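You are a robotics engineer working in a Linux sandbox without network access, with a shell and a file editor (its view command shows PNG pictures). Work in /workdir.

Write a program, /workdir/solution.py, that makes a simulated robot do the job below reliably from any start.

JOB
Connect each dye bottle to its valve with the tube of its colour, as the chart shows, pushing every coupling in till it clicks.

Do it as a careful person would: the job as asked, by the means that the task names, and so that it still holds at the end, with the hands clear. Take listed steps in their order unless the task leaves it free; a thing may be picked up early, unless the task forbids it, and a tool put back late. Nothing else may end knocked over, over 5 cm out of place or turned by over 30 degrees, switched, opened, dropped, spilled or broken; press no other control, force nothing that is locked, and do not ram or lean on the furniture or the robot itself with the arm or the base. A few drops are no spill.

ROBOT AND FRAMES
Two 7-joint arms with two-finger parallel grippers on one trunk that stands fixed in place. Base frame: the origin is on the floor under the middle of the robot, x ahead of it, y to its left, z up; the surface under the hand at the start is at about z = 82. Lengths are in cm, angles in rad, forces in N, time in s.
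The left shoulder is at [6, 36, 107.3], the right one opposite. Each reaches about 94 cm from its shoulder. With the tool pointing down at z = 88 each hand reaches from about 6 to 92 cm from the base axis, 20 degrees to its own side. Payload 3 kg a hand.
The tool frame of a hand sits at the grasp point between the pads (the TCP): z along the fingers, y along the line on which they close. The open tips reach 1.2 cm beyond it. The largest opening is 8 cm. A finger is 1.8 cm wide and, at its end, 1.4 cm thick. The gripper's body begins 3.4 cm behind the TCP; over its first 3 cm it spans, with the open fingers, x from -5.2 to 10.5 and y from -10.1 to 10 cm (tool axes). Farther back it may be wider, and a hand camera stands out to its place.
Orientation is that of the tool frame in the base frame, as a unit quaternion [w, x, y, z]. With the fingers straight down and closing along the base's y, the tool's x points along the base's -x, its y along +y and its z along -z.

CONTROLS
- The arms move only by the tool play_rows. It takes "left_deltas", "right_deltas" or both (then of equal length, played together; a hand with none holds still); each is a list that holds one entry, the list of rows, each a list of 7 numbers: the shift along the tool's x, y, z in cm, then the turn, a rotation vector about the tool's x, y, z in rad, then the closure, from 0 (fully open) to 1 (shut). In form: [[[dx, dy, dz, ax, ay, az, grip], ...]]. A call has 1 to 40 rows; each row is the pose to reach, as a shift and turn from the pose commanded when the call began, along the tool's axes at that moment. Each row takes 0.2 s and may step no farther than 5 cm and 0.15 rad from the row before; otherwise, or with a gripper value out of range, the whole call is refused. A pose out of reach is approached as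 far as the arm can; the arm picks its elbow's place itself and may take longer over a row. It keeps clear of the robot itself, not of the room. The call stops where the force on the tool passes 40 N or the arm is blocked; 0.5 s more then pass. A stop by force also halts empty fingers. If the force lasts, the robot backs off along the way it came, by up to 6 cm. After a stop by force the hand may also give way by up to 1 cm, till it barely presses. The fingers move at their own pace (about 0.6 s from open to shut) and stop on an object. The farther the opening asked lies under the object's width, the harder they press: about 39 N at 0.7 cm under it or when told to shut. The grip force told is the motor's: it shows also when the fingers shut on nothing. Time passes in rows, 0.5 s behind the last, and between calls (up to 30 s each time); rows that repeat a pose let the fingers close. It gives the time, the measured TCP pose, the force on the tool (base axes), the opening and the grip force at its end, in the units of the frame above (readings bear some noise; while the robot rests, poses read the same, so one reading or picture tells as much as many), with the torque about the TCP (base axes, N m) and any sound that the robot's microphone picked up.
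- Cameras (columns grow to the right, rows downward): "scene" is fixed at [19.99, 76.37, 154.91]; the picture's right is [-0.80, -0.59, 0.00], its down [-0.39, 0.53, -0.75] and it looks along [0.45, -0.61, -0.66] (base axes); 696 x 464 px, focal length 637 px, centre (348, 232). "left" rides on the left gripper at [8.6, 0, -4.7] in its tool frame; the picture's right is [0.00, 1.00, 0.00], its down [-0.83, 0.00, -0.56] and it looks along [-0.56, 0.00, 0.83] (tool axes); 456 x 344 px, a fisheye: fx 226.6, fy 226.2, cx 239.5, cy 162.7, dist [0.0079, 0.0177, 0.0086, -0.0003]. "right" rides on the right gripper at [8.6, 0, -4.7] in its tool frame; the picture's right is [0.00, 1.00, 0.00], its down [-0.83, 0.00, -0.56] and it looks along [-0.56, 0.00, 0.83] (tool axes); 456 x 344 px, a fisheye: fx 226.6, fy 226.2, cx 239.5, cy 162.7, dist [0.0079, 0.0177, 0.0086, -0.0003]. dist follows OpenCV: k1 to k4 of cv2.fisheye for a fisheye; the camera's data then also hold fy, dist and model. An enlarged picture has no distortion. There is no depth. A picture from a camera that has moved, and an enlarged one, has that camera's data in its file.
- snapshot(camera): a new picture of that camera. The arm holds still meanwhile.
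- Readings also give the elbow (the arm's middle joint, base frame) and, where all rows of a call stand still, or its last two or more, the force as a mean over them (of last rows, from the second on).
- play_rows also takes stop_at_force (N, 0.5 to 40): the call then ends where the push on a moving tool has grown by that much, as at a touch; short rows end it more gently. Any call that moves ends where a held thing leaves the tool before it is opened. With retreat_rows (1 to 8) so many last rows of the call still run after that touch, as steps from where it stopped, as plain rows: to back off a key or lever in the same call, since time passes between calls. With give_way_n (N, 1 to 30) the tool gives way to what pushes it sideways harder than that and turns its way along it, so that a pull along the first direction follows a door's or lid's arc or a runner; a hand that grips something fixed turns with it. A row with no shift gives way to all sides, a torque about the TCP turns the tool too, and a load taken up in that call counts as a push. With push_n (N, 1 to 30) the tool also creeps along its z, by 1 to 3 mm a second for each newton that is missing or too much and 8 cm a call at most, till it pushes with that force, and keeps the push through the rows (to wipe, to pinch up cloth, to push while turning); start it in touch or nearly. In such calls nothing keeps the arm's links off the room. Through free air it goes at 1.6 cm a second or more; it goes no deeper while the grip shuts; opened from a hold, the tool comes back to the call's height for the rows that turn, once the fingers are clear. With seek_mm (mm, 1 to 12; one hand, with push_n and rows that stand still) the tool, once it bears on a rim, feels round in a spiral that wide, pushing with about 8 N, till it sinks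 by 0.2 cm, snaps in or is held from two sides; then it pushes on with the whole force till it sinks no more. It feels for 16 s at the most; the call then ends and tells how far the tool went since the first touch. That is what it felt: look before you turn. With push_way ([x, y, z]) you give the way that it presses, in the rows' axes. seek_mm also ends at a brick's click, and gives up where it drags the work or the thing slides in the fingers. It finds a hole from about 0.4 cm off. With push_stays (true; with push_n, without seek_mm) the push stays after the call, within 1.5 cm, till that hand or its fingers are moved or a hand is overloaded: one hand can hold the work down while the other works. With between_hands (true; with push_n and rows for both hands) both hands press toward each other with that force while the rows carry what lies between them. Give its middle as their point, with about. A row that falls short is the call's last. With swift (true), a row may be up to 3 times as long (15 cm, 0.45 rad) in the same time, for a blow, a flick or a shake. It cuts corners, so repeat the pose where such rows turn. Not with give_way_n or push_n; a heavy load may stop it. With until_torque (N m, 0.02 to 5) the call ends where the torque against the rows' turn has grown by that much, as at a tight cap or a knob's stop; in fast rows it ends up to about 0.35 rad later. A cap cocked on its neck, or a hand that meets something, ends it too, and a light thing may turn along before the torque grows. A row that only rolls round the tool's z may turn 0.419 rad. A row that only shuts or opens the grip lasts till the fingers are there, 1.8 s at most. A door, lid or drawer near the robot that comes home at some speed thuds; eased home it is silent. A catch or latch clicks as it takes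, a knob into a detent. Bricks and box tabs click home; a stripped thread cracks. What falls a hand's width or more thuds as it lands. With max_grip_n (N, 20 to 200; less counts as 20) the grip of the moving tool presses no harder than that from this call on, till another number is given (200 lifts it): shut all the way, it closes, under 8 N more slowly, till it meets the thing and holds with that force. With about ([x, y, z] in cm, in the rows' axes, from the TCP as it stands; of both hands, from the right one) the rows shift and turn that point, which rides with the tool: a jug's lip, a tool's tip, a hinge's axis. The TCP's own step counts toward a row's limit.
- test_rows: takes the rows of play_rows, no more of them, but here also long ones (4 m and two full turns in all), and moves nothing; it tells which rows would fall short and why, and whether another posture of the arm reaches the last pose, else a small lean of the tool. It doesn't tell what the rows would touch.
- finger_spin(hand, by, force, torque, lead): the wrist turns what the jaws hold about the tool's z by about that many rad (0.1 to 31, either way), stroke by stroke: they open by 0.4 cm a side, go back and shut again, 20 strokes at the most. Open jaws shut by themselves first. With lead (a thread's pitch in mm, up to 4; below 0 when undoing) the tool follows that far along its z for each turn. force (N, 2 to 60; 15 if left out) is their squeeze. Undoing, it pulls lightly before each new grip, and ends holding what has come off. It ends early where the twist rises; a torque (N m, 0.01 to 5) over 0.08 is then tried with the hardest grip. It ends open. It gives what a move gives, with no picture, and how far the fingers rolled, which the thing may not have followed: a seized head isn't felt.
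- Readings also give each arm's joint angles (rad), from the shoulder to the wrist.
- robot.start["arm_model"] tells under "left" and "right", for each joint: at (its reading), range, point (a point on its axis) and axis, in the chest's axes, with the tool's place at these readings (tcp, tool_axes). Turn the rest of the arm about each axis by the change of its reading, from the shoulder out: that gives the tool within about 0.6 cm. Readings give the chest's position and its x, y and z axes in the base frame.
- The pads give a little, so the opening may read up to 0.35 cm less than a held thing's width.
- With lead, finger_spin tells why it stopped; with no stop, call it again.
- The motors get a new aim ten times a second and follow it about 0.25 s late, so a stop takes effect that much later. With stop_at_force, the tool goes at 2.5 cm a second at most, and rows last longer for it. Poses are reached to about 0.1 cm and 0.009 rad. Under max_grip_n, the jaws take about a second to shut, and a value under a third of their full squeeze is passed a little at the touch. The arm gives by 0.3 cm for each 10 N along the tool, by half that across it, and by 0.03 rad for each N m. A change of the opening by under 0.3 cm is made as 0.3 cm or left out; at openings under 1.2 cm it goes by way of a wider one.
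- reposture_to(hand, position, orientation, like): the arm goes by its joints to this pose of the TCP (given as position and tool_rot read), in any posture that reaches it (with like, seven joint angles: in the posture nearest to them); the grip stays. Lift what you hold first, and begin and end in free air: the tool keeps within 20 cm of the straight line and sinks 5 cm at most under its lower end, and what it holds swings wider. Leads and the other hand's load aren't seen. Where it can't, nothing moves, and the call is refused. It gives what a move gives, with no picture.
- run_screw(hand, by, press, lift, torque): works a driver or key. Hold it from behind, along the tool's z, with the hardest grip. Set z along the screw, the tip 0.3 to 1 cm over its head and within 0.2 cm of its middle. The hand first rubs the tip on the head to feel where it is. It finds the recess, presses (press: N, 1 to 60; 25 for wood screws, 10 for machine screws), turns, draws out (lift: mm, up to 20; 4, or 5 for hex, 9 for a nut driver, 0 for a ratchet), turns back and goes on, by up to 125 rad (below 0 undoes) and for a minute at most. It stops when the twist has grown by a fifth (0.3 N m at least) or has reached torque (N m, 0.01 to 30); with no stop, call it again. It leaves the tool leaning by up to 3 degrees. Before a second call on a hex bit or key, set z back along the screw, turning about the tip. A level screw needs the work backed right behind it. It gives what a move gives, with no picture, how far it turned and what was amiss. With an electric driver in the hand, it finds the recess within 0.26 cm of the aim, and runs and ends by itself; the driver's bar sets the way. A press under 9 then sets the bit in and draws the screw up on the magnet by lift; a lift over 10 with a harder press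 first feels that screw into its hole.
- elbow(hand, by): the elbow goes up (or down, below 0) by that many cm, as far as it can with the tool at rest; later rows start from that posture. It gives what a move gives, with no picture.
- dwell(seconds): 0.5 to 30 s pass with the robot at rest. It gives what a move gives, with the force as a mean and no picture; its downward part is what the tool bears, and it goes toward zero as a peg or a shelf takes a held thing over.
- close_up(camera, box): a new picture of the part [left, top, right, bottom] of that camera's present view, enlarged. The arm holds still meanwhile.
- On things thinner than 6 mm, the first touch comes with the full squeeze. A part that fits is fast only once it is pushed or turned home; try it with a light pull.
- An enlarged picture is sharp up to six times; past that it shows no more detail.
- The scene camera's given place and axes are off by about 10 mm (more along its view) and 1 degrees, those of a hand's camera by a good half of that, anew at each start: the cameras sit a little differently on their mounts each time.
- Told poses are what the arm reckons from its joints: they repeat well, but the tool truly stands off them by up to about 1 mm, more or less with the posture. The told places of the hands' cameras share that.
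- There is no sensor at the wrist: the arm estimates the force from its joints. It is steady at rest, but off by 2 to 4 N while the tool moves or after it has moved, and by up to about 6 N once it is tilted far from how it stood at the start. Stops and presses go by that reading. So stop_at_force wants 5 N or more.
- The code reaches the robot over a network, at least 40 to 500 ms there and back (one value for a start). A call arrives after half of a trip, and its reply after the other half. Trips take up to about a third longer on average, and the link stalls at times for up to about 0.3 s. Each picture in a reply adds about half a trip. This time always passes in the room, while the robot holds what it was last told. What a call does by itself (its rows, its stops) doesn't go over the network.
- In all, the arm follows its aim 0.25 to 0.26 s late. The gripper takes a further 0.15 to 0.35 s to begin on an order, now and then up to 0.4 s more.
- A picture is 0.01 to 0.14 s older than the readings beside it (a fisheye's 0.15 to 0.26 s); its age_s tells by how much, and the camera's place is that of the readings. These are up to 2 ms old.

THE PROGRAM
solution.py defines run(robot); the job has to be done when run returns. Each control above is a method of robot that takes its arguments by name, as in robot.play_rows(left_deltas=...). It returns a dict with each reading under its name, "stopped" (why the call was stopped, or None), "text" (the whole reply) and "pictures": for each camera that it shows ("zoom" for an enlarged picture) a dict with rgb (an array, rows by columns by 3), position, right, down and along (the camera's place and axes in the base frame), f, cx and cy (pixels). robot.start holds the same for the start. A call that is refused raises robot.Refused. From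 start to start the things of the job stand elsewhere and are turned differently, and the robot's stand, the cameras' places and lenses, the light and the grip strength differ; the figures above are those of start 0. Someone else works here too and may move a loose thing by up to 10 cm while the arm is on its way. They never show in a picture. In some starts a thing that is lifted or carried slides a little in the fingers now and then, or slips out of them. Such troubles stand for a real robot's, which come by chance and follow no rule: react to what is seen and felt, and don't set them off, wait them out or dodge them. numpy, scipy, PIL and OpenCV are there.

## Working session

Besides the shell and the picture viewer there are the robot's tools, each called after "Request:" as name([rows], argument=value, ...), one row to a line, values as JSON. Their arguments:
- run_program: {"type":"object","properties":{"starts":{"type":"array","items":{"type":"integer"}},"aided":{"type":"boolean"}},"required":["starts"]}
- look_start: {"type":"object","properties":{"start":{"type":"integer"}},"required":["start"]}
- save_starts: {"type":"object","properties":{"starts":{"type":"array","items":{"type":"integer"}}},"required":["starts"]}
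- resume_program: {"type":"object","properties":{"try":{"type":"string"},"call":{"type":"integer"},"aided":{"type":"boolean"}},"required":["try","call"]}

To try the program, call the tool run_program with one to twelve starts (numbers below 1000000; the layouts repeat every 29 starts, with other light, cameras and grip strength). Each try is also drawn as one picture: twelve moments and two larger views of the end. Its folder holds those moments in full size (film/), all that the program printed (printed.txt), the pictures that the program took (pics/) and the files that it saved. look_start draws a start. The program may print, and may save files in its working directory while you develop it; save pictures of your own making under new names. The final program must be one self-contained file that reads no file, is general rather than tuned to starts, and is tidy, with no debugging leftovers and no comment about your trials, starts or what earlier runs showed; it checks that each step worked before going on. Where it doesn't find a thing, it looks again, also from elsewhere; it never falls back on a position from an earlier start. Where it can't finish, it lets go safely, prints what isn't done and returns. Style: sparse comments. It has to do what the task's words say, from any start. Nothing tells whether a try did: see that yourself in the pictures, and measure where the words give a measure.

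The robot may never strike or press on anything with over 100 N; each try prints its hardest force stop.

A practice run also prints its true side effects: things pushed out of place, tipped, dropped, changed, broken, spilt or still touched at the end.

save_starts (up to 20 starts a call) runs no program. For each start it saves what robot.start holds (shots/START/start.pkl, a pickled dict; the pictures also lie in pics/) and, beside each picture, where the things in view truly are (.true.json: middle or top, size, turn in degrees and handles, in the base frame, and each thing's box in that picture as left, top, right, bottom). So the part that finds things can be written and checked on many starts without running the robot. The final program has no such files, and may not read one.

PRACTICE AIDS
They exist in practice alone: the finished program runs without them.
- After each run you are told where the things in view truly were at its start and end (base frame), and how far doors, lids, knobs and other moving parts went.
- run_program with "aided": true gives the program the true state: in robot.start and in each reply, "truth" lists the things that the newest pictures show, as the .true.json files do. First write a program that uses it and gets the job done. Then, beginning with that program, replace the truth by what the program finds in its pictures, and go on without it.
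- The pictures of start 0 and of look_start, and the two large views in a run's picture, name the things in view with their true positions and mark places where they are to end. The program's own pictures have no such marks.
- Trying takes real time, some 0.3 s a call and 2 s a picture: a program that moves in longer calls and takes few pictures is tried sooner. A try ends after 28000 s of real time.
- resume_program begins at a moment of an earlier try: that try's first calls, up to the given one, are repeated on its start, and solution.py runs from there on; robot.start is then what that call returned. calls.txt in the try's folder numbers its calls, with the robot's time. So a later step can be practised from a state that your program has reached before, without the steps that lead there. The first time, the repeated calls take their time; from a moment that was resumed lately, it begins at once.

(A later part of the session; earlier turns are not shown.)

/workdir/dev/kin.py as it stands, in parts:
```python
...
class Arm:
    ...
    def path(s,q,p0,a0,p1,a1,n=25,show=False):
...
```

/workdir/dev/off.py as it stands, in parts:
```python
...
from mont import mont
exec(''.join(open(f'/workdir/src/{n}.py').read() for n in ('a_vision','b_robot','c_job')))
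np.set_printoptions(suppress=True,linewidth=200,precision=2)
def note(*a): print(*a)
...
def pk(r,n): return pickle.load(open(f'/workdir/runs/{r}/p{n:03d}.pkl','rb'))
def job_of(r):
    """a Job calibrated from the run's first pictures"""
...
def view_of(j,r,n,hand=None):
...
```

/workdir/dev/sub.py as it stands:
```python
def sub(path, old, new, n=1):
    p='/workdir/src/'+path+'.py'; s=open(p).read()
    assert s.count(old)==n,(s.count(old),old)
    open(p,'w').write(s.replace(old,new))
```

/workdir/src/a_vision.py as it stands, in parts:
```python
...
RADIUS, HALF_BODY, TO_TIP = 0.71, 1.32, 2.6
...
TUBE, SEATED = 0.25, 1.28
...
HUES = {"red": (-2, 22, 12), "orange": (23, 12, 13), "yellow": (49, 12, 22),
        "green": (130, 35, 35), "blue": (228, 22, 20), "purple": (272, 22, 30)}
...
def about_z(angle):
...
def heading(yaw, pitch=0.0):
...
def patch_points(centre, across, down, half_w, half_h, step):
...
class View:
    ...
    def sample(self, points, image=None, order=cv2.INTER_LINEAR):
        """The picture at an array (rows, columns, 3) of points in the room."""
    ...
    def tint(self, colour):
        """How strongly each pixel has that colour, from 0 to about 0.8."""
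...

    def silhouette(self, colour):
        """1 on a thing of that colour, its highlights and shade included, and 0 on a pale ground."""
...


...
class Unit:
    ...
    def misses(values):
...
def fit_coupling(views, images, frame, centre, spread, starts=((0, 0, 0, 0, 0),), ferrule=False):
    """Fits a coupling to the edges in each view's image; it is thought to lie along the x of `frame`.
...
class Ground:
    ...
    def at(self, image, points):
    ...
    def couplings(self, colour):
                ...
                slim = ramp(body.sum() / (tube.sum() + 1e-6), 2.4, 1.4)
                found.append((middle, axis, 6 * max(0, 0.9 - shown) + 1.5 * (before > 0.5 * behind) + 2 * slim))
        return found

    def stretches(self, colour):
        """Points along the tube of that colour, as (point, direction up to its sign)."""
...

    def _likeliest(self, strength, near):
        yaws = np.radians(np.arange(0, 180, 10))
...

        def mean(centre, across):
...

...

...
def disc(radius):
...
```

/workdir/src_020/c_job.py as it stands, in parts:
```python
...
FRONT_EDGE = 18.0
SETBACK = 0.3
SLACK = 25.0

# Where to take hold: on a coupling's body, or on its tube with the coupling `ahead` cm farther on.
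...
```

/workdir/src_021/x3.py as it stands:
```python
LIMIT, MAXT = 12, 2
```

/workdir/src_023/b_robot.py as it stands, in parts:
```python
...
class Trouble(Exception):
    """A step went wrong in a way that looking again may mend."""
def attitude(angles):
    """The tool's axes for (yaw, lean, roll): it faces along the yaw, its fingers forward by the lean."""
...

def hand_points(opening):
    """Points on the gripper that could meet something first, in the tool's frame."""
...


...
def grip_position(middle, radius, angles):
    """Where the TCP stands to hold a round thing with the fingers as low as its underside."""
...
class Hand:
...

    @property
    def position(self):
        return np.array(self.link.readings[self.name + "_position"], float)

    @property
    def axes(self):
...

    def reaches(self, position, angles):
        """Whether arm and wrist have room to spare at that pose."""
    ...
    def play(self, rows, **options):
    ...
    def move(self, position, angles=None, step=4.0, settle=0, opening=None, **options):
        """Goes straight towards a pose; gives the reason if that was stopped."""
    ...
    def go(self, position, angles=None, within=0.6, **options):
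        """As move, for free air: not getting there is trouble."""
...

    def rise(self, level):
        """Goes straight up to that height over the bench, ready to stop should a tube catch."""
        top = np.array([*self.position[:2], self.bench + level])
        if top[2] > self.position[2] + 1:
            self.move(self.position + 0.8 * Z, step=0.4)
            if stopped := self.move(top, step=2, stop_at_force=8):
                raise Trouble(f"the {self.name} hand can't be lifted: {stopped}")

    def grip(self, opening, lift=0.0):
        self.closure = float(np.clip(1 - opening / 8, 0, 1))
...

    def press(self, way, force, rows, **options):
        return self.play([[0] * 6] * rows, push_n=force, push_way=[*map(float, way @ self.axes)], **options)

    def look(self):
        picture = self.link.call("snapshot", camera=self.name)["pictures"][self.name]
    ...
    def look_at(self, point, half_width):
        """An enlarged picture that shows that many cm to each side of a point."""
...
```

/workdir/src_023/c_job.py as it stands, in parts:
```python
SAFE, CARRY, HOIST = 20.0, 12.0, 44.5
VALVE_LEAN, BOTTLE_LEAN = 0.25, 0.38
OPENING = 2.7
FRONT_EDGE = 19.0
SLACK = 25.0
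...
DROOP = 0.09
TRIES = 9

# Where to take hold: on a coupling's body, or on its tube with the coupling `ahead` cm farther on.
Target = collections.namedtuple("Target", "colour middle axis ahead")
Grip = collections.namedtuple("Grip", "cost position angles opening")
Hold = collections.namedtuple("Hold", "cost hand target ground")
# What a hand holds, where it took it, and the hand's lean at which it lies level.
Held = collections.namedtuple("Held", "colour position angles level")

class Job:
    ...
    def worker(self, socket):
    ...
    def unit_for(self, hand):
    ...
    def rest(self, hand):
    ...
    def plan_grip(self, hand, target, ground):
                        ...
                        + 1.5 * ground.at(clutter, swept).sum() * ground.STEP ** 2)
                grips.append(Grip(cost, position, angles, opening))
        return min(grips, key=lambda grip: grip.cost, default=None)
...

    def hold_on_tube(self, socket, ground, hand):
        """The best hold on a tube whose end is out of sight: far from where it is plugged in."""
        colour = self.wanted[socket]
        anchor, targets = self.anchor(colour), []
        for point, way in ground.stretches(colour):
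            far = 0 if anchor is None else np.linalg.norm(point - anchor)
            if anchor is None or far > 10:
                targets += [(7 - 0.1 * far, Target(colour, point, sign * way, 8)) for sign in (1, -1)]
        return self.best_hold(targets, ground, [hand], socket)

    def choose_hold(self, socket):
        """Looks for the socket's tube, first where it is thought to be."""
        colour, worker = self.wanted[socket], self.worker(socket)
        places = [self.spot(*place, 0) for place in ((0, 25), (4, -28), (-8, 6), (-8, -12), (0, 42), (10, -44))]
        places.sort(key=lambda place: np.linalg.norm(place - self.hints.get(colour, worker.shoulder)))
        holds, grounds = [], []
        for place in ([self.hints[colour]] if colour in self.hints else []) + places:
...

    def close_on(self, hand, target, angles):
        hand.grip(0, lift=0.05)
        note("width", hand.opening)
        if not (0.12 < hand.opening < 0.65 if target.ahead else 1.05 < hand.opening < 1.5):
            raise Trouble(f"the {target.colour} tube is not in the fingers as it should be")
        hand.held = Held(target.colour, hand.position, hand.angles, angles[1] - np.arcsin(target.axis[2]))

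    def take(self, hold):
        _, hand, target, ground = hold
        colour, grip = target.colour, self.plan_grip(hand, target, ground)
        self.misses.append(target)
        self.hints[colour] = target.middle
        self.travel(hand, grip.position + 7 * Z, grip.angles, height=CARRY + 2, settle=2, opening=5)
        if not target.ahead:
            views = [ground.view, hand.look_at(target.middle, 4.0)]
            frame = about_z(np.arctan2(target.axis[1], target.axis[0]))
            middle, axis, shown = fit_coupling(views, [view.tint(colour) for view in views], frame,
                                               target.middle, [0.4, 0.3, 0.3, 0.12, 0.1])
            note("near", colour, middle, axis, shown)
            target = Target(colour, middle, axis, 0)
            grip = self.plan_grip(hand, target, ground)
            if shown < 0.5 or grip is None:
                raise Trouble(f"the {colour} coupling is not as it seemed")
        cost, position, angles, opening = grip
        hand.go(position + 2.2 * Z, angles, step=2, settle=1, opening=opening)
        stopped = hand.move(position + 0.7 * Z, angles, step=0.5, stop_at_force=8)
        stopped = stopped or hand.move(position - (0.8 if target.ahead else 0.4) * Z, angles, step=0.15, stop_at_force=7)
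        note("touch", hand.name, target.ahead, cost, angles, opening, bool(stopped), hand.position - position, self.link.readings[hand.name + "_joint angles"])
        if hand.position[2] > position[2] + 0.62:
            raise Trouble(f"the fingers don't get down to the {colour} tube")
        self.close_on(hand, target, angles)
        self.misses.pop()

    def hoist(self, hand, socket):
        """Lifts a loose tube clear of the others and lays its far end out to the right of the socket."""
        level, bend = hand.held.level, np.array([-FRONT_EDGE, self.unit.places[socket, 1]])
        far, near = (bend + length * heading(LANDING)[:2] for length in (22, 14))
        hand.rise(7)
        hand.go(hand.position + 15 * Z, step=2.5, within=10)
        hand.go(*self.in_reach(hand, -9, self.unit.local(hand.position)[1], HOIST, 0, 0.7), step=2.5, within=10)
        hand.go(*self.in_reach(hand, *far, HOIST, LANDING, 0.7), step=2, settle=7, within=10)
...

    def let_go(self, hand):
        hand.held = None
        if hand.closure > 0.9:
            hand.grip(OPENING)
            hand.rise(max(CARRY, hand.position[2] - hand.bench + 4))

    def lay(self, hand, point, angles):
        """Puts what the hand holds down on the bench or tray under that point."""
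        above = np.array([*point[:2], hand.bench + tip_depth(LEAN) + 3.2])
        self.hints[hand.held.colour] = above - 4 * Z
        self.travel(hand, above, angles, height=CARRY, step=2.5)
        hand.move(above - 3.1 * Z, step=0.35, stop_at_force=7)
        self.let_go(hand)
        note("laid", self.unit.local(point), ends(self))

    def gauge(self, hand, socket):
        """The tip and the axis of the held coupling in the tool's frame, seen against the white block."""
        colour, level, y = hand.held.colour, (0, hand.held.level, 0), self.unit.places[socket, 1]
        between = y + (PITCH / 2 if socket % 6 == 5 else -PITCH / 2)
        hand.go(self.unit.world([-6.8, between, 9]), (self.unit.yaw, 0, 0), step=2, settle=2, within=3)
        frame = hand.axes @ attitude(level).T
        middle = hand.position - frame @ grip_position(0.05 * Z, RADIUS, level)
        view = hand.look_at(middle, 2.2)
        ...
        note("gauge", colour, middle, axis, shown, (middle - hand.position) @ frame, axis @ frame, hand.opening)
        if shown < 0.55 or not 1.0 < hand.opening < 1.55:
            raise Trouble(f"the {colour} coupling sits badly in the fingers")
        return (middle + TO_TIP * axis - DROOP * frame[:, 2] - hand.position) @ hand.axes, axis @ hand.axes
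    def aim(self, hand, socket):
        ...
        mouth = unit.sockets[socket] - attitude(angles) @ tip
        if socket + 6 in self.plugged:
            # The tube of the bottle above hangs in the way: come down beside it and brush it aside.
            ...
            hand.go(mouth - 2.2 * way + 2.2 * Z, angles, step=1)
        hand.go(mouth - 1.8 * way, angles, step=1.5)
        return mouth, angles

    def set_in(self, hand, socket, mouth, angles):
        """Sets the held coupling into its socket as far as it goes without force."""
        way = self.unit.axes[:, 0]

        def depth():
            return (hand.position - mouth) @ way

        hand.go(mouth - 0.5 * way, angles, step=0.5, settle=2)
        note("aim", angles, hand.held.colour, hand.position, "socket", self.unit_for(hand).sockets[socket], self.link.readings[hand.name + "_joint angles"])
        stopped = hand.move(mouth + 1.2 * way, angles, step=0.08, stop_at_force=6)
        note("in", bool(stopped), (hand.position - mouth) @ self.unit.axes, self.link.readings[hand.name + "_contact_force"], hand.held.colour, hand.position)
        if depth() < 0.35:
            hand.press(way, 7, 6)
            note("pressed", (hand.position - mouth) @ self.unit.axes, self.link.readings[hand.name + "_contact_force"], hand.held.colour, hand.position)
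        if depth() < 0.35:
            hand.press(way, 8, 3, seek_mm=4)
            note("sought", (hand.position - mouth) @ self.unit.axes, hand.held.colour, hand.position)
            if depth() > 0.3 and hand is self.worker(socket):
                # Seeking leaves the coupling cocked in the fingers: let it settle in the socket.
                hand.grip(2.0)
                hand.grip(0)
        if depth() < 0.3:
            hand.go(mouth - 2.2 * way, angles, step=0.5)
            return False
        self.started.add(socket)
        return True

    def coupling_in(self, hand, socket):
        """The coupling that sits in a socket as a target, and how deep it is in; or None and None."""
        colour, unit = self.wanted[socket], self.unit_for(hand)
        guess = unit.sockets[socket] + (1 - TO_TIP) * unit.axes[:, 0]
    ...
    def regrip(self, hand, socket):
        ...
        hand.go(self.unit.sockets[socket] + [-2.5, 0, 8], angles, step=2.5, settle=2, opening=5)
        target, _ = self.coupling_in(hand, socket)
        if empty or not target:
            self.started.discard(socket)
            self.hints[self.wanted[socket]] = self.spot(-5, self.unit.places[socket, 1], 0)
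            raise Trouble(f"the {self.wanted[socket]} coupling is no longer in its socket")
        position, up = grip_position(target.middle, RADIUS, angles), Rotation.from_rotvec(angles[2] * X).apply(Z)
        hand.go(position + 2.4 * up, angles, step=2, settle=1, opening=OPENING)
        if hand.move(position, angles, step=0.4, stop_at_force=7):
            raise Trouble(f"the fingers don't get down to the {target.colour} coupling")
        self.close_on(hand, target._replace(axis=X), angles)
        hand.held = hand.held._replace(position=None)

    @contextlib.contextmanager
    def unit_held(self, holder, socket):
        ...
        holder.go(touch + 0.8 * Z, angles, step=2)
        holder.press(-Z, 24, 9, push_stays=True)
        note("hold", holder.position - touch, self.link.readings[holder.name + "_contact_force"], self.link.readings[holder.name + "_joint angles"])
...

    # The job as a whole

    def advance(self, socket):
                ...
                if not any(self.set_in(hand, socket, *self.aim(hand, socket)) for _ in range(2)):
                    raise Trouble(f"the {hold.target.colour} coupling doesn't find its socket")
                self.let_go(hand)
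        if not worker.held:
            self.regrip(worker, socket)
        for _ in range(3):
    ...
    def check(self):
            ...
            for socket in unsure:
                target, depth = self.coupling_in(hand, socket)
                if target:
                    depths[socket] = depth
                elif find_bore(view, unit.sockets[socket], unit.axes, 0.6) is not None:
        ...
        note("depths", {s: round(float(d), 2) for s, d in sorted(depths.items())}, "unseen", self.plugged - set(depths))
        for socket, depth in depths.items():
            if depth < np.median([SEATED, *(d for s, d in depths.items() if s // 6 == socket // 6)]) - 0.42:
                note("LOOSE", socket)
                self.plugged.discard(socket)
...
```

View /workdir/pics/m.png

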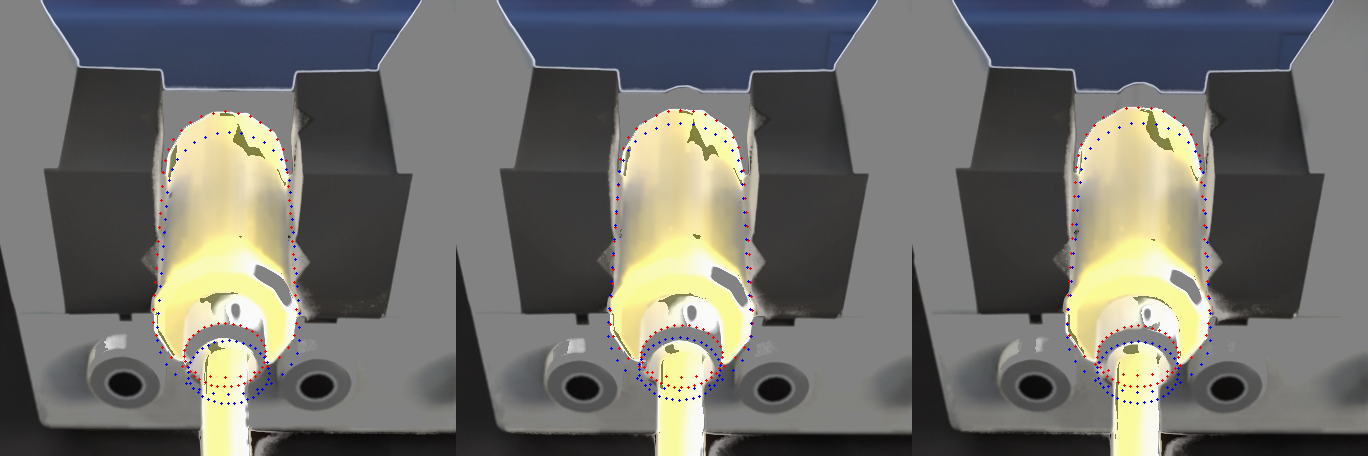

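```bash
cd /workdir && cat > /tmp/t37.py <<'EOF'
exec(open('/workdir/dev/off.py').read())
res=[]
for r in sorted(glob.glob('/workdir/runs/023*')):
    r=r.split('/')[-1]; j=job_of(r)
    for n in range(1,200):
        if not os.path.exists(f'/workdir/runs/{r}/p{n:03d}.pkl'): break
        d=pk(r,n); (k,p),=d['pictures'].items()
        if k not in('left','right') or d[k+'_gripper_width']<7.9: continue
        v,h=view_of(j,r,n); _,s,val,_=v.colours
        for side in (1,-1):
            pad=[(x,side*y,z) for y in np.linspace(4.1,4.6,6) for x,z in ((-0.3,-0.7),(0.1,-0.7),(0.5,-0.7),(0.9,-0.6),(0.9,-0.3),(0.9,0),(0.9,0.3))]
            c=v.sample((h.position+np.array(pad)@h.axes.T)[None],s*val)[0]
            res.append((round(float(np.percentile(c,85)),3),round(float(c.max()),2),r[-2:],n,side))
res.sort(reverse=True); print(len(res),res[:14])
EOF
python /tmp/t37.py
```

```text
736 [(0.558, 0.67, '31', 42, 1), (0.207, 0.79, '47', 7, 1), (0.061, 0.46, '31', 47, 1), (0.061, 0.08, '50', 71, 1), (0.06, 0.5, '47', 5, 1), (0.057, 0.07, '42', 49, -1), (0.056, 0.38, '31', 75, 1), (0.054, 0.22, '42', 4, -1), (0.054, 0.08, '55', 30, -1), (0.054, 0.07, '42', 52, -1), (0.053, 0.3, '31', 43, 1), (0.052, 0.36, '31', 7, 1), (0.052, 0.11, '42', 57, 1), (0.052, 0.08, '50', 84, 1)]
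```

```bash
cd /workdir && sed -i 's/np.linspace(4.1,4.6,6) for x,z in ((-0.3,-0.7),(0.1,-0.7),(0.5,-0.7),(0.9,-0.6),(0.9,-0.3),(0.9,0),(0.9,0.3))/np.linspace(4.15,4.65,6) for x,z in ((0.3,-0.7),(0.6,-0.7),(0.9,-0.7),(0.9,-0.4),(0.9,-0.1),(0.9,0.2))/' /tmp/t37.py && python /tmp/t37.py
```

```text
736 [(0.559, 0.65, '31', 42, 1), (0.071, 0.1, '47', 7, 1), (0.069, 0.1, '47', 2, 1), (0.064, 0.1, '55', 42, -1), (0.061, 0.11, '50', 3, 1), (0.061, 0.07, '42', 49, -1), (0.06, 0.09, '50', 71, 1), (0.057, 0.11, '50', 5, 1), (0.056, 0.11, '50', 61, 1), (0.053, 0.07, '55', 30, -1), (0.053, 0.07, '42', 52, -1), (0.053, 0.06, '55', 7, 1), (0.052, 0.11, '50', 84, 1), (0.05, 0.06, '42', 33, -1)]
```

```bash
cd /workdir && python - <<'EOF'
import sys; sys.path.insert(0,'/workdir/dev')
from sub import sub
def between(f,a,b):
    s=open(f'/workdir/src/{f}.py').read(); i=s.index(a); return s[i:s.index(b,i)]
# vision
sub('a_vision','''    def _likeliest(self''','''    def along_tube(self, colour, start):
        """How far from `start` each place is, going along the tube; about 50 where that is cut off."""
        tube = cv2.dilate((self.tints[colour] > 0.05).astype(np.uint8), disc(5))
        reached = (np.linalg.norm((self.points - start)[..., :2], axis=-1) < 3).astype(np.uint8)
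        length = np.zeros(tube.shape)
        for _ in range(110):
            reached = cv2.dilate(reached, disc(3)) & tube
            length += 3 * self.STEP * (1 - reached)
        return length

    def _likeliest(self''')
sub('a_vision','''                found.append((middle, axis, 6 * max(0, 0.9 - shown) + 1.5 * (before > 0.5 * behind) + 2 * slim))
        return found
''','''                found.append((middle, axis, 6 * max(0, 0.9 - shown) + 1.5 * (before > 0.5 * behind) + 2 * slim))
        return [coupling for coupling in found if coupling[2] < 2]
''')
# robot
sub('b_robot',between('b_robot','    def rise(','    def grip('),'''    def rise(self, level):
        """Goes up to that height over the bench, ready to stop should a tube catch."""
        if self.bench + level > self.position[2] + 1.5:
            self.move(self.position + 1.5 * upright(self.angles), step=0.5)
            if stopped := self.move(np.array([*self.position[:2], self.bench + level]), step=2, stop_at_force=8):
                raise Trouble(f"the {self.name} hand can't be lifted: {stopped}")

''')
sub('b_robot',between('b_robot','    def press(','    def look('),'''    def press(self, way, force, path, **options):
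        """Pushes along `way` with that force while the hand follows a path of (left, up) shifts."""
        rows = [[*(shift @ self.axes), 0, 0, 0] for shift in np.asarray(path) @ [np.cross(Z, way), Z]]
        return self.play(rows, push_n=force, push_way=[*map(float, way @ self.axes)], **options)

    def ease_off(self, way):
        self.move(self.position + GIVE * min(0, self.force @ way) * way, step=0.15)

    def snag(self):
        """The side (1 for left, -1 for right) of the open finger on whose pad a tube hangs, or 0."""
        view = self.look()
        _, saturation, value, _ = view.colours
        for side in (1, -1):
            pad = np.array([[(x, side * y, z) for y in np.linspace(4.15, 4.65, 6)] for x, z in (
                (0.3, -0.7), (0.6, -0.7), (0.9, -0.7), (0.9, -0.4), (0.9, -0.1), (0.9, 0.2))])
            if np.percentile(view.sample(self.position + pad @ self.axes.T, saturation * value), 85) > 0.13:
                return side
        return 0

''')
sub('b_robot','''    def reaches(self''','''    @property
    def force(self):
        return np.array(self.link.readings[self.name + "_contact_force"], float)

    def reaches(self''')
sub('b_robot','SETBACK = 0.3\n','SETBACK = 0.3\nGIVE = 0.014\n')
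sub('b_robot','''def hand_points(''','''def upright(angles):
    """Straight up, but for the roll."""
    return attitude(angles * np.array([1, 0, 1])) @ -Z


def spiral(width, height):
    """A path that winds out and back in to where it began, last passing above it."""
    share = np.minimum(np.arange(1, 19) / 16, 1)[:, None]
    return np.minimum(1, 1.6 * np.sin(np.pi * share)) * np.hstack(
        [width * np.sin(4 * np.pi * share), -height * np.cos(4 * np.pi * share)])


def through(*corners):
    """A path by way of these corners, three rows to each."""
    return np.vstack([np.linspace(a, b, 4)[1:] for a, b in zip([(0, 0), *corners], corners)])


def hand_points(''')
# job
sub('c_job','OPENING = 2.7\n','OPENING = 2.2\n')
sub('c_job','TRIES = 9\n','''TRIES = 9
# A coupling clicks only when it is straight: push, then push harder while raising and swaying its tail.
PUSHES = [(21, through((0, 0.13), (0, 0.13))), (23, through((0, 0.25), (0, 0.25), (0, 0.05))),
          (23, through((0.2, -0.1), (-0.2, -0.1), (0, -0.35), (0, -0.1)))]
''')
sub('c_job','''# What a hand holds, where it took it, and the hand's lean at which it lies level.
Held = collections.namedtuple("Held", "colour position angles level")''','''# What a hand holds, where it took it, the lean at which it lies level and how low it is in the fingers.
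Held = collections.namedtuple("Held", "colour position angles level low")''')
sub('c_job',between('c_job','    def hold_on_tube(','    def choose_hold('),'''    def hold_on_tube(self, socket, ground, hand):
        """The best hold on a tube whose free end is out of sight: as near to that end as may be."""
        colour = self.wanted[socket]
        anchor, targets = self.anchor(colour), []
        length = None if anchor is None else ground.along_tube(colour, anchor)
        for point, way in ground.stretches(colour):
            for axis in (way, -way):
                cost = 7 + 0.03 * np.linalg.norm(point - self.unit.origin) - 0.3 * axis[0]
                if anchor is not None:
                    here, farther = ground.at(length, np.array([point, point + 0.6 * axis]))
                    cost += 2 * (farther < here) - 0.1 * here
                if anchor is None or min(here / 2, np.linalg.norm(point - anchor)) > 6:
                    targets.append((cost, Target(colour, point, axis, 8)))
        return self.best_hold(targets, ground, [hand], socket)

''')
sub('c_job',between('c_job','    def close_on(','    def hoist('),'''    def close_on(self, hand, target, angles):
        low = (hand.position - grip_position(target.middle, RADIUS, angles))[2]
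        hand.grip(0, lift=0.05)
        note("width", hand.opening)
        if not (0.12 < hand.opening < 0.65 if target.ahead else 1.05 < hand.opening < 1.5):
            raise Trouble(f"the {target.colour} tube is not in the fingers as it should be")
        hand.held = Held(target.colour, hand.position, hand.angles, angles[1] - np.arcsin(target.axis[2]),
                         low if low > 0.25 else 0)

    def take(self, hold):
        _, hand, target, ground = hold
        colour, grip = target.colour, self.plan_grip(hand, target, ground)
        self.misses.append(target)
        self.hints[colour] = target.middle
        self.travel(hand, grip.position + 7 * Z, grip.angles, height=CARRY + 2, settle=2, opening=5)
        if not target.ahead:
            views = [ground.view, hand.look_at(target.middle, 4.0)]
            frame = about_z(np.arctan2(target.axis[1], target.axis[0]))
            middle, axis, shown = fit_coupling(views, [view.tint(colour) for view in views], frame,
                                               target.middle, [0.4, 0.3, 0.25, 0.12, 0.04])
            note("near", colour, middle, axis, shown)
            target = Target(colour, middle, axis, 0)
            grip = self.plan_grip(hand, target, ground)
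            if shown < 0.35 or grip is None or views[1].dye_at(middle, axis) != colour:
                raise Trouble(f"the {colour} coupling is not as it seemed")
        cost, position, angles, opening, span = grip
        hand.go(position + 2.2 * Z, angles, step=2, settle=1, opening=opening)
        hand.move(position + 0.8 * Z, angles, step=0.5, stop_at_force=8)
        for force in (7, 9):
            stopped = hand.move(position - (0.8 if target.ahead else 0.4) * Z, angles, step=0.15, stop_at_force=force)
            note("touch", hand.name, target.ahead, cost, angles, opening, bool(stopped), hand.position - position, self.link.readings[hand.name + "_joint angles"])
            if hand.position[2] < position[2] + 0.28 or force > 7:
                break
            # A finger stands on the tray's rim or on another tube: narrow the grip.
            hand.move(hand.position + 0.25 * Z)
            hand.grip(span + 0.4)
        if hand.position[2] > position[2] + 0.7:
            raise Trouble(f"the fingers don't get down to the {colour} tube")
        self.close_on(hand, target, angles)
        self.misses.pop()

''')
sub('c_job','"cost position angles opening")','"cost position angles opening span")')
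sub('c_job','Grip(cost, position, angles, opening))','Grip(cost, position, angles, opening, span))')
sub('a_vision','''    def silhouette(self''','''    def dye_at(self, middle, axis):
        """The colour of the coupling that lies there."""
        body = patch_points(middle, axis, np.cross(Z, axis), 1.2, 0.6, 0.1)
        return max(HUES, key=lambda colour: self.sample(body, self.tint(colour)).mean())

    def silhouette(self''')
sub('c_job',between('c_job','    def let_go(','    def lay('),'''    def let_go(self, hand):
        """Opens the fingers and lifts them clear, tipping off any tube that has caught on a pad."""
        hand.held = None
        if hand.closure < 0.9:
            return
        hand.grip(OPENING)
        with contextlib.suppress(Trouble):
            hand.rise(max(CARRY, hand.position[2] - hand.bench + 4.5))
        hand.grip(8)
        start, angles = hand.position, hand.angles
        for shift, lift in ((3, 1), (6, 3), (9, 0), (6, 6)):
            if not (side := hand.snag()):
                return
            note("SNAG", side, shift)
            aside = start + side * shift * heading(angles[0] + np.pi / 2) + lift * Z
            hand.move(aside, (*angles[:2], side * 0.9), step=1, stop_at_force=8)
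            hand.move(hand.position + 2 * Z, step=0.5, stop_at_force=6)
            hand.move(hand.position, (*angles[:2], 0), settle=2)

''')
sub('c_job','''grip_position(0.05 * Z, RADIUS, level)''','''grip_position((0.05 + hand.held.low) * Z, RADIUS, level)''')
sub('c_job','''        if shown < 0.55 or not 1.0 < hand.opening < 1.55:
''','''        if shown < 0.55 or not 1.0 < hand.opening < 1.55 or (middle - hand.position) @ axis < -0.1:
''')
sub('c_job',between('c_job','        if socket + 6 in self.plugged:','        hand.go(mouth - 1.8 * way'),'''        if socket < 6 and self.plugged & {max(6, socket + 5), socket + 6}:
            # A tube from the bottles hangs in the way: come down beside it and brush it aside.
            beside = mouth - 2.2 * way + (4 if self.tries[socket] % 3 == 2 else -4) * left
            hand.go(beside + 8 * Z, angles, step=2)
            hand.go(beside + 1.8 * Z, angles, step=1.5)
            hand.go(mouth - 2.2 * way + 1.8 * Z, angles, step=1)
''')
sub('c_job',between('c_job','    def set_in(','    def coupling_in('),'''    def set_in(self, hand, socket, mouth, angles):
        """Feels the held coupling into its socket, as far as the catch."""
        way, left = self.unit.axes[:, 0], self.unit.axes[:, 1]
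        force, enough, plenty = (10, 0.08, 0.3) if hand is self.worker(socket) else (8.5, 0.33, 0.55)

        def depth():
            if hand.opening < 0.9:
                self.started.add(socket)
                raise Trouble(f"the {self.wanted[socket]} coupling has slipped from the fingers")
            return (hand.position - mouth) @ way

        for aside, up in ((0, 0), (0, 0.2), (0, -0.2), (0.3, 0), (-0.3, 0)):
            start = mouth + aside * left + up * Z
            hand.go(start - 0.6 * way, angles, step=0.5, settle=2)
            note("aim", angles, hand.held.colour, hand.position, "socket", self.unit_for(hand).sockets[socket], self.link.readings[hand.name + "_joint angles"])
            stopped = hand.move(start + 1.0 * way, angles, step=0.08, stop_at_force=6)
            note("in", bool(stopped), (hand.position - mouth) @ self.unit.axes, hand.force, hand.held.colour, hand.position)
            for width in (0.22, 0.3):
                if not -0.9 < depth() < plenty:
                    break
                hand.press(way, force, spiral(width, 0.18))
                note("pressed", (hand.position - mouth) @ self.unit.axes, hand.force, hand.held.colour, hand.position)
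            if depth() > enough:
                self.started.add(socket)
                return True
            hand.move(hand.position - 0.5 * way, step=0.25)
        hand.go(mouth - 2.2 * way, angles, step=0.5)
        return False

''')
sub('c_job','''        target, _ = self.coupling_in(hand, socket)
        if empty or not target:
''','''        target, depth = self.coupling_in(hand, socket)
        if empty or not target:
''')
sub('c_job','''        position, up = grip_position(target.middle, RADIUS, angles), Rotation.from_rotvec(angles[2] * X).apply(Z)
        hand.go(position + 2.4 * up, angles, step=2, settle=1, opening=OPENING)
''','''        position = grip_position(target.middle, RADIUS, angles)
        hand.go(position + 2.4 * upright(angles), angles, step=2, settle=2, opening=OPENING)
''')
sub('c_job','''        if hand.move(position, angles, step=0.4, stop_at_force=7):
            raise Trouble(f"the fingers don't get down to the {target.colour} coupling")
        self.close_on(hand, target._replace(axis=X), angles)
        hand.held = hand.held._replace(position=None)
''','''        for force in (7, 9):
            if not hand.move(position, angles, step=0.4, stop_at_force=force):
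                break
        if hand.position[2] > position[2] + 0.4:
            raise Trouble(f"the fingers don't get down to the {target.colour} coupling")
        self.close_on(hand, target._replace(axis=X), angles)
        hand.held = hand.held._replace(position=None)
        if depth < 0.2:
            self.draw_out(hand, socket)

    def draw_out(self, hand, socket):
        self.started.discard(socket)
        hand.go(hand.position - 3.2 * self.unit.axes[:, 0], step=0.3)
''')
sub('c_job',between('c_job','        holder.press(-Z, 24','    # The job as a whole'),'''        try:
            holder.press(-Z, 27, np.zeros((9, 2)), push_stays=True)
            note("hold", holder.position - touch, holder.force, self.link.readings[holder.name + "_joint angles"])
            if holder.force[2] < 10:
                raise Trouble("the unit is not held down")
            yield
        finally:
            holder.move(holder.position + [-0.3, 0.3 * holder.side, 2], step=0.5)
            holder.move(holder.position + [-2, 4 * holder.side, 8], step=2.5, opening=8)
        self.rest(holder)

    def click(self, hand, socket):
        """Pushes a started coupling home and lets go, or draws it out again if it doesn't click."""
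        begin, way, heard = hand.position, self.unit.axes[:, 0], len(self.link.sounds)
        for push in (*PUSHES, None):
            stopped = hand.press(way, *push) if push else hand.move(hand.position + 0.6 * way, step=0.08, stop_at_force=9)
            note("push", push and push[0], bool(stopped), self.link.sounds[heard:], (hand.position - begin) @ self.unit.axes, hand.force, hand.held.colour, hand.position)
            if self.link.sounds[heard:][-1:] == ["snap"]:
                self.started.discard(socket)
                self.plugged.add(socket)
                hand.ease_off(way)
                return self.let_go(hand)
            if hand.opening < 0.9:
                raise Trouble(f"the {self.wanted[socket]} coupling has slipped from the fingers")
            if stopped or (hand.position - begin) @ way > 1.3:
                break
        self.draw_out(hand, socket)

''')
sub('c_job','''                    raise Trouble(f"the {hold.target.colour} coupling doesn't find its socket")
                self.let_go(hand)
''','''                    raise Trouble(f"the {hold.target.colour} coupling doesn't find its socket")
                hand.ease_off(self.unit.axes[:, 0])
                self.let_go(hand)
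''')
sub('c_job',between('c_job','        for socket, depth in depths.items():','                note("LOOSE"'),'''        slopes = [(depths[a] - depths[b]) / (a - b) for a, b in itertools.combinations(depths, 2) if a // 6 == b // 6]
        slope = np.median(slopes) if len(slopes) > 9 else 0
        depths = {socket: depth - slope * (socket % 6 - 2.5) for socket, depth in depths.items()}
        for socket, depth in depths.items():
            if depth < np.median([SEATED, *(d for s, d in depths.items() if s // 6 == socket // 6)]) - 0.42:
''')
EOF
grep -n "def lay" -A10 src/c_job.py; cat /tmp/t29.py
```

```text
392:    def lay(self, hand, point, angles):
393-        """Puts what the hand holds down on the bench or tray under that point."""
394-        above = np.array([*point[:2], hand.bench + tip_depth(LEAN) + 3.2])
395-        self.hints[hand.held.colour] = above - 4 * Z
396-        self.travel(hand, above, angles, height=CARRY, step=2.5)
397-        hand.move(above - 3.1 * Z, step=0.35, stop_at_force=7)
398-        self.let_go(hand)
399-        note("laid", self.unit.local(point), ends(self))
400-
401-    def gauge(self, hand, socket):
402-        """The tip and the axis of the held coupling in the tool's frame, seen against the white block."""
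exec(open('/workdir/dev/off.py').read())
from multiprocessing import Pool
def one(r):
    out=[]
    j=job_of(r); log=open(f'/workdir/runs/{r}/log.txt').read()
    for n in sorted({int(m) for m in re.findall(r' p(\d+) t\d+ seen',log)}):
        g,h=ground_of(j,r,n); tr=j.link.readings.get('truth',[])
        cols={m for m in re.findall(rf' p{n} t\d+ seen (\w+)',log)}
        for c in cols:
            if c=='purple': continue
            for m,a,d in g.couplings(c):
                T=[t for t in tr if t['name']==c+' coupling']
                e=min([np.linalg.norm((t['centre']-m)[:2]) for t in T]+[99]); 
                side=np.cross(Z,normed(a*[1,1,0])); t=g.tints[c]
                def prof(xs,ys): return g.at(t,m+np.array(xs)[:,None,None]*a+np.array(ys)[None,:,None]*side)
                p=prof(np.linspace(-.9,.9,5),np.linspace(-1.3,1.3,27)).mean(0)
                w=(p>0.5*p.max()).sum()*.1; w2=p.sum()/p.max()*.1
                b=prof(np.linspace(-4,-2.6,5),np.linspace(-1.3,1.3,27)).mean(0)
                out.append((r,n,c,round(e,1),round(d,2),round(w,1),round(w2,2),round(p.sum()/(b.sum()+1e-6),1)))
    return out
if __name__=='__main__':
    rs=[os.path.basename(p) for p in glob.glob('/workdir/runs/02[01]_*')]
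    R=sum(Pool(2).map(one,rs),[])
    good=np.array([x[4:] for x in R if x[3]<1.0]); print('good',len(good),np.percentile(good,[0,5,50,95,100],axis=0))
    for x in R:
        if x[3]>=1.0: print(*x)
```

```bash
cd /workdir && ls && wc -l src/*.py && cat mk.sh && cat src/x3.py && cat src/dbg.py
```

```text
MUJOCO_LOG.TXT
dev
mk.sh
pics
runs
shots
solution.py
src
src_019
src_020
src_021
src_023
start0
  529 src/a_vision.py
  201 src/b_robot.py
  662 src/c_job.py
   56 src/dbg.py
   21 src/x1.py
   20 src/x2.py
    1 src/x3.py
    1 src/x4.py
   36 src/x5.py
   47 src/x6.py
 1574 total
#!/bin/sh
cd /workdir; cat src/a_vision.py src/b_robot.py src/c_job.py src/dbg.py $1 > solution.py; python -m py_compile solution.py; rm -rf __pycache__; date
LIMIT, MAXT = 12, 5


import pickle
np.set_printoptions(suppress=True, precision=2, linewidth=200)
LOG = open("log.txt", "w", buffering=1)
LINK = []
def note(tag, *things):
    out = [np.round(t, 2).tolist() if isinstance(t, (np.ndarray, float, np.floating)) else t for t in things]
    link = LINK[0]
    colours = [t for t in things if isinstance(t, str) and t in HUES]
    points = [t for t in things if isinstance(t, np.ndarray) and t.shape == (3,) and t[2] > 70]
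    truth = [t for t in link.readings.get("truth", []) if colours and t["name"] == colours[0] + " coupling"]
    if truth and points:
        truth = [min(truth, key=lambda t: np.linalg.norm(t["centre"] - points[0]))]
    extra = [(t["centre"], t.get("yaw", -90) + 90, 90 - t.get("tilt", 90)) for t in truth]
    print(f"#{link.count} p{link.pics} t{link.readings['time']:.0f} {tag}", *out, *(["TRUE", *extra] if extra else []), file=LOG)
_call = Link.call
Link.count = Link.pics = 0
def call(self, control, **arguments):
    LINK[:] = [self]
    reply = _call(self, control, **arguments)
    self.count += 1
    if reply.get("pictures"):
        self.pics += 1
        pickle.dump({**self.readings}, open(f"p{self.pics:03d}.pkl", "wb"))
    extra = [l for l in reply["text"].split("\n") if l and not l.startswith(("left", "right", "chest", "time", "truth", "taken", "stops so far"))]
    extra = [e.split("; the commanded")[0] for e in extra if "changed by as much as was asked" not in e]
    if control == "play_rows" and extra:
        note("   reply", [k for k in arguments if k.endswith("deltas")][0][0], *extra)
    return reply
Link.call = call
def ends(job):
    out = []
    for t in job.link.readings.get("truth", []):
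        if t["name"].endswith("coupling") and job.unit is not None:
            p = job.unit.local(t["centre"])
            if min(np.linalg.norm(job.unit.places - [0.9, 0, 0] - p, axis=1)) > 0.6:
                out.append(f"{t['name'][:3]}({p[0]:.0f},{p[1]:.0f},{p[2] + 2.6:.1f},{(t.get('yaw', -90) + 180) % 180 - 90:.0f})")
    return " ".join(sorted(out))
LIMIT, MAXT = 12, 99
_note = note
TROUBLES = []
def note(tag, *things):
    _note(tag, *things)
    if tag == "TROUBLE":
        TROUBLES.append(things)
        if len(TROUBLES) > MAXT:
            raise RuntimeError("too many troubles")
_run = run
def run(robot):
    try:
        _run(robot)
    except RuntimeError as e:
        print("ABORT", e)
    robot.snapshot(camera="scene")
    print("time", LINK[0].readings["time"], "troubles", len(TROUBLES), LINK[0].sounds.count("snap"), "snaps", LINK[0].sounds.count("pop"), "pops")
```

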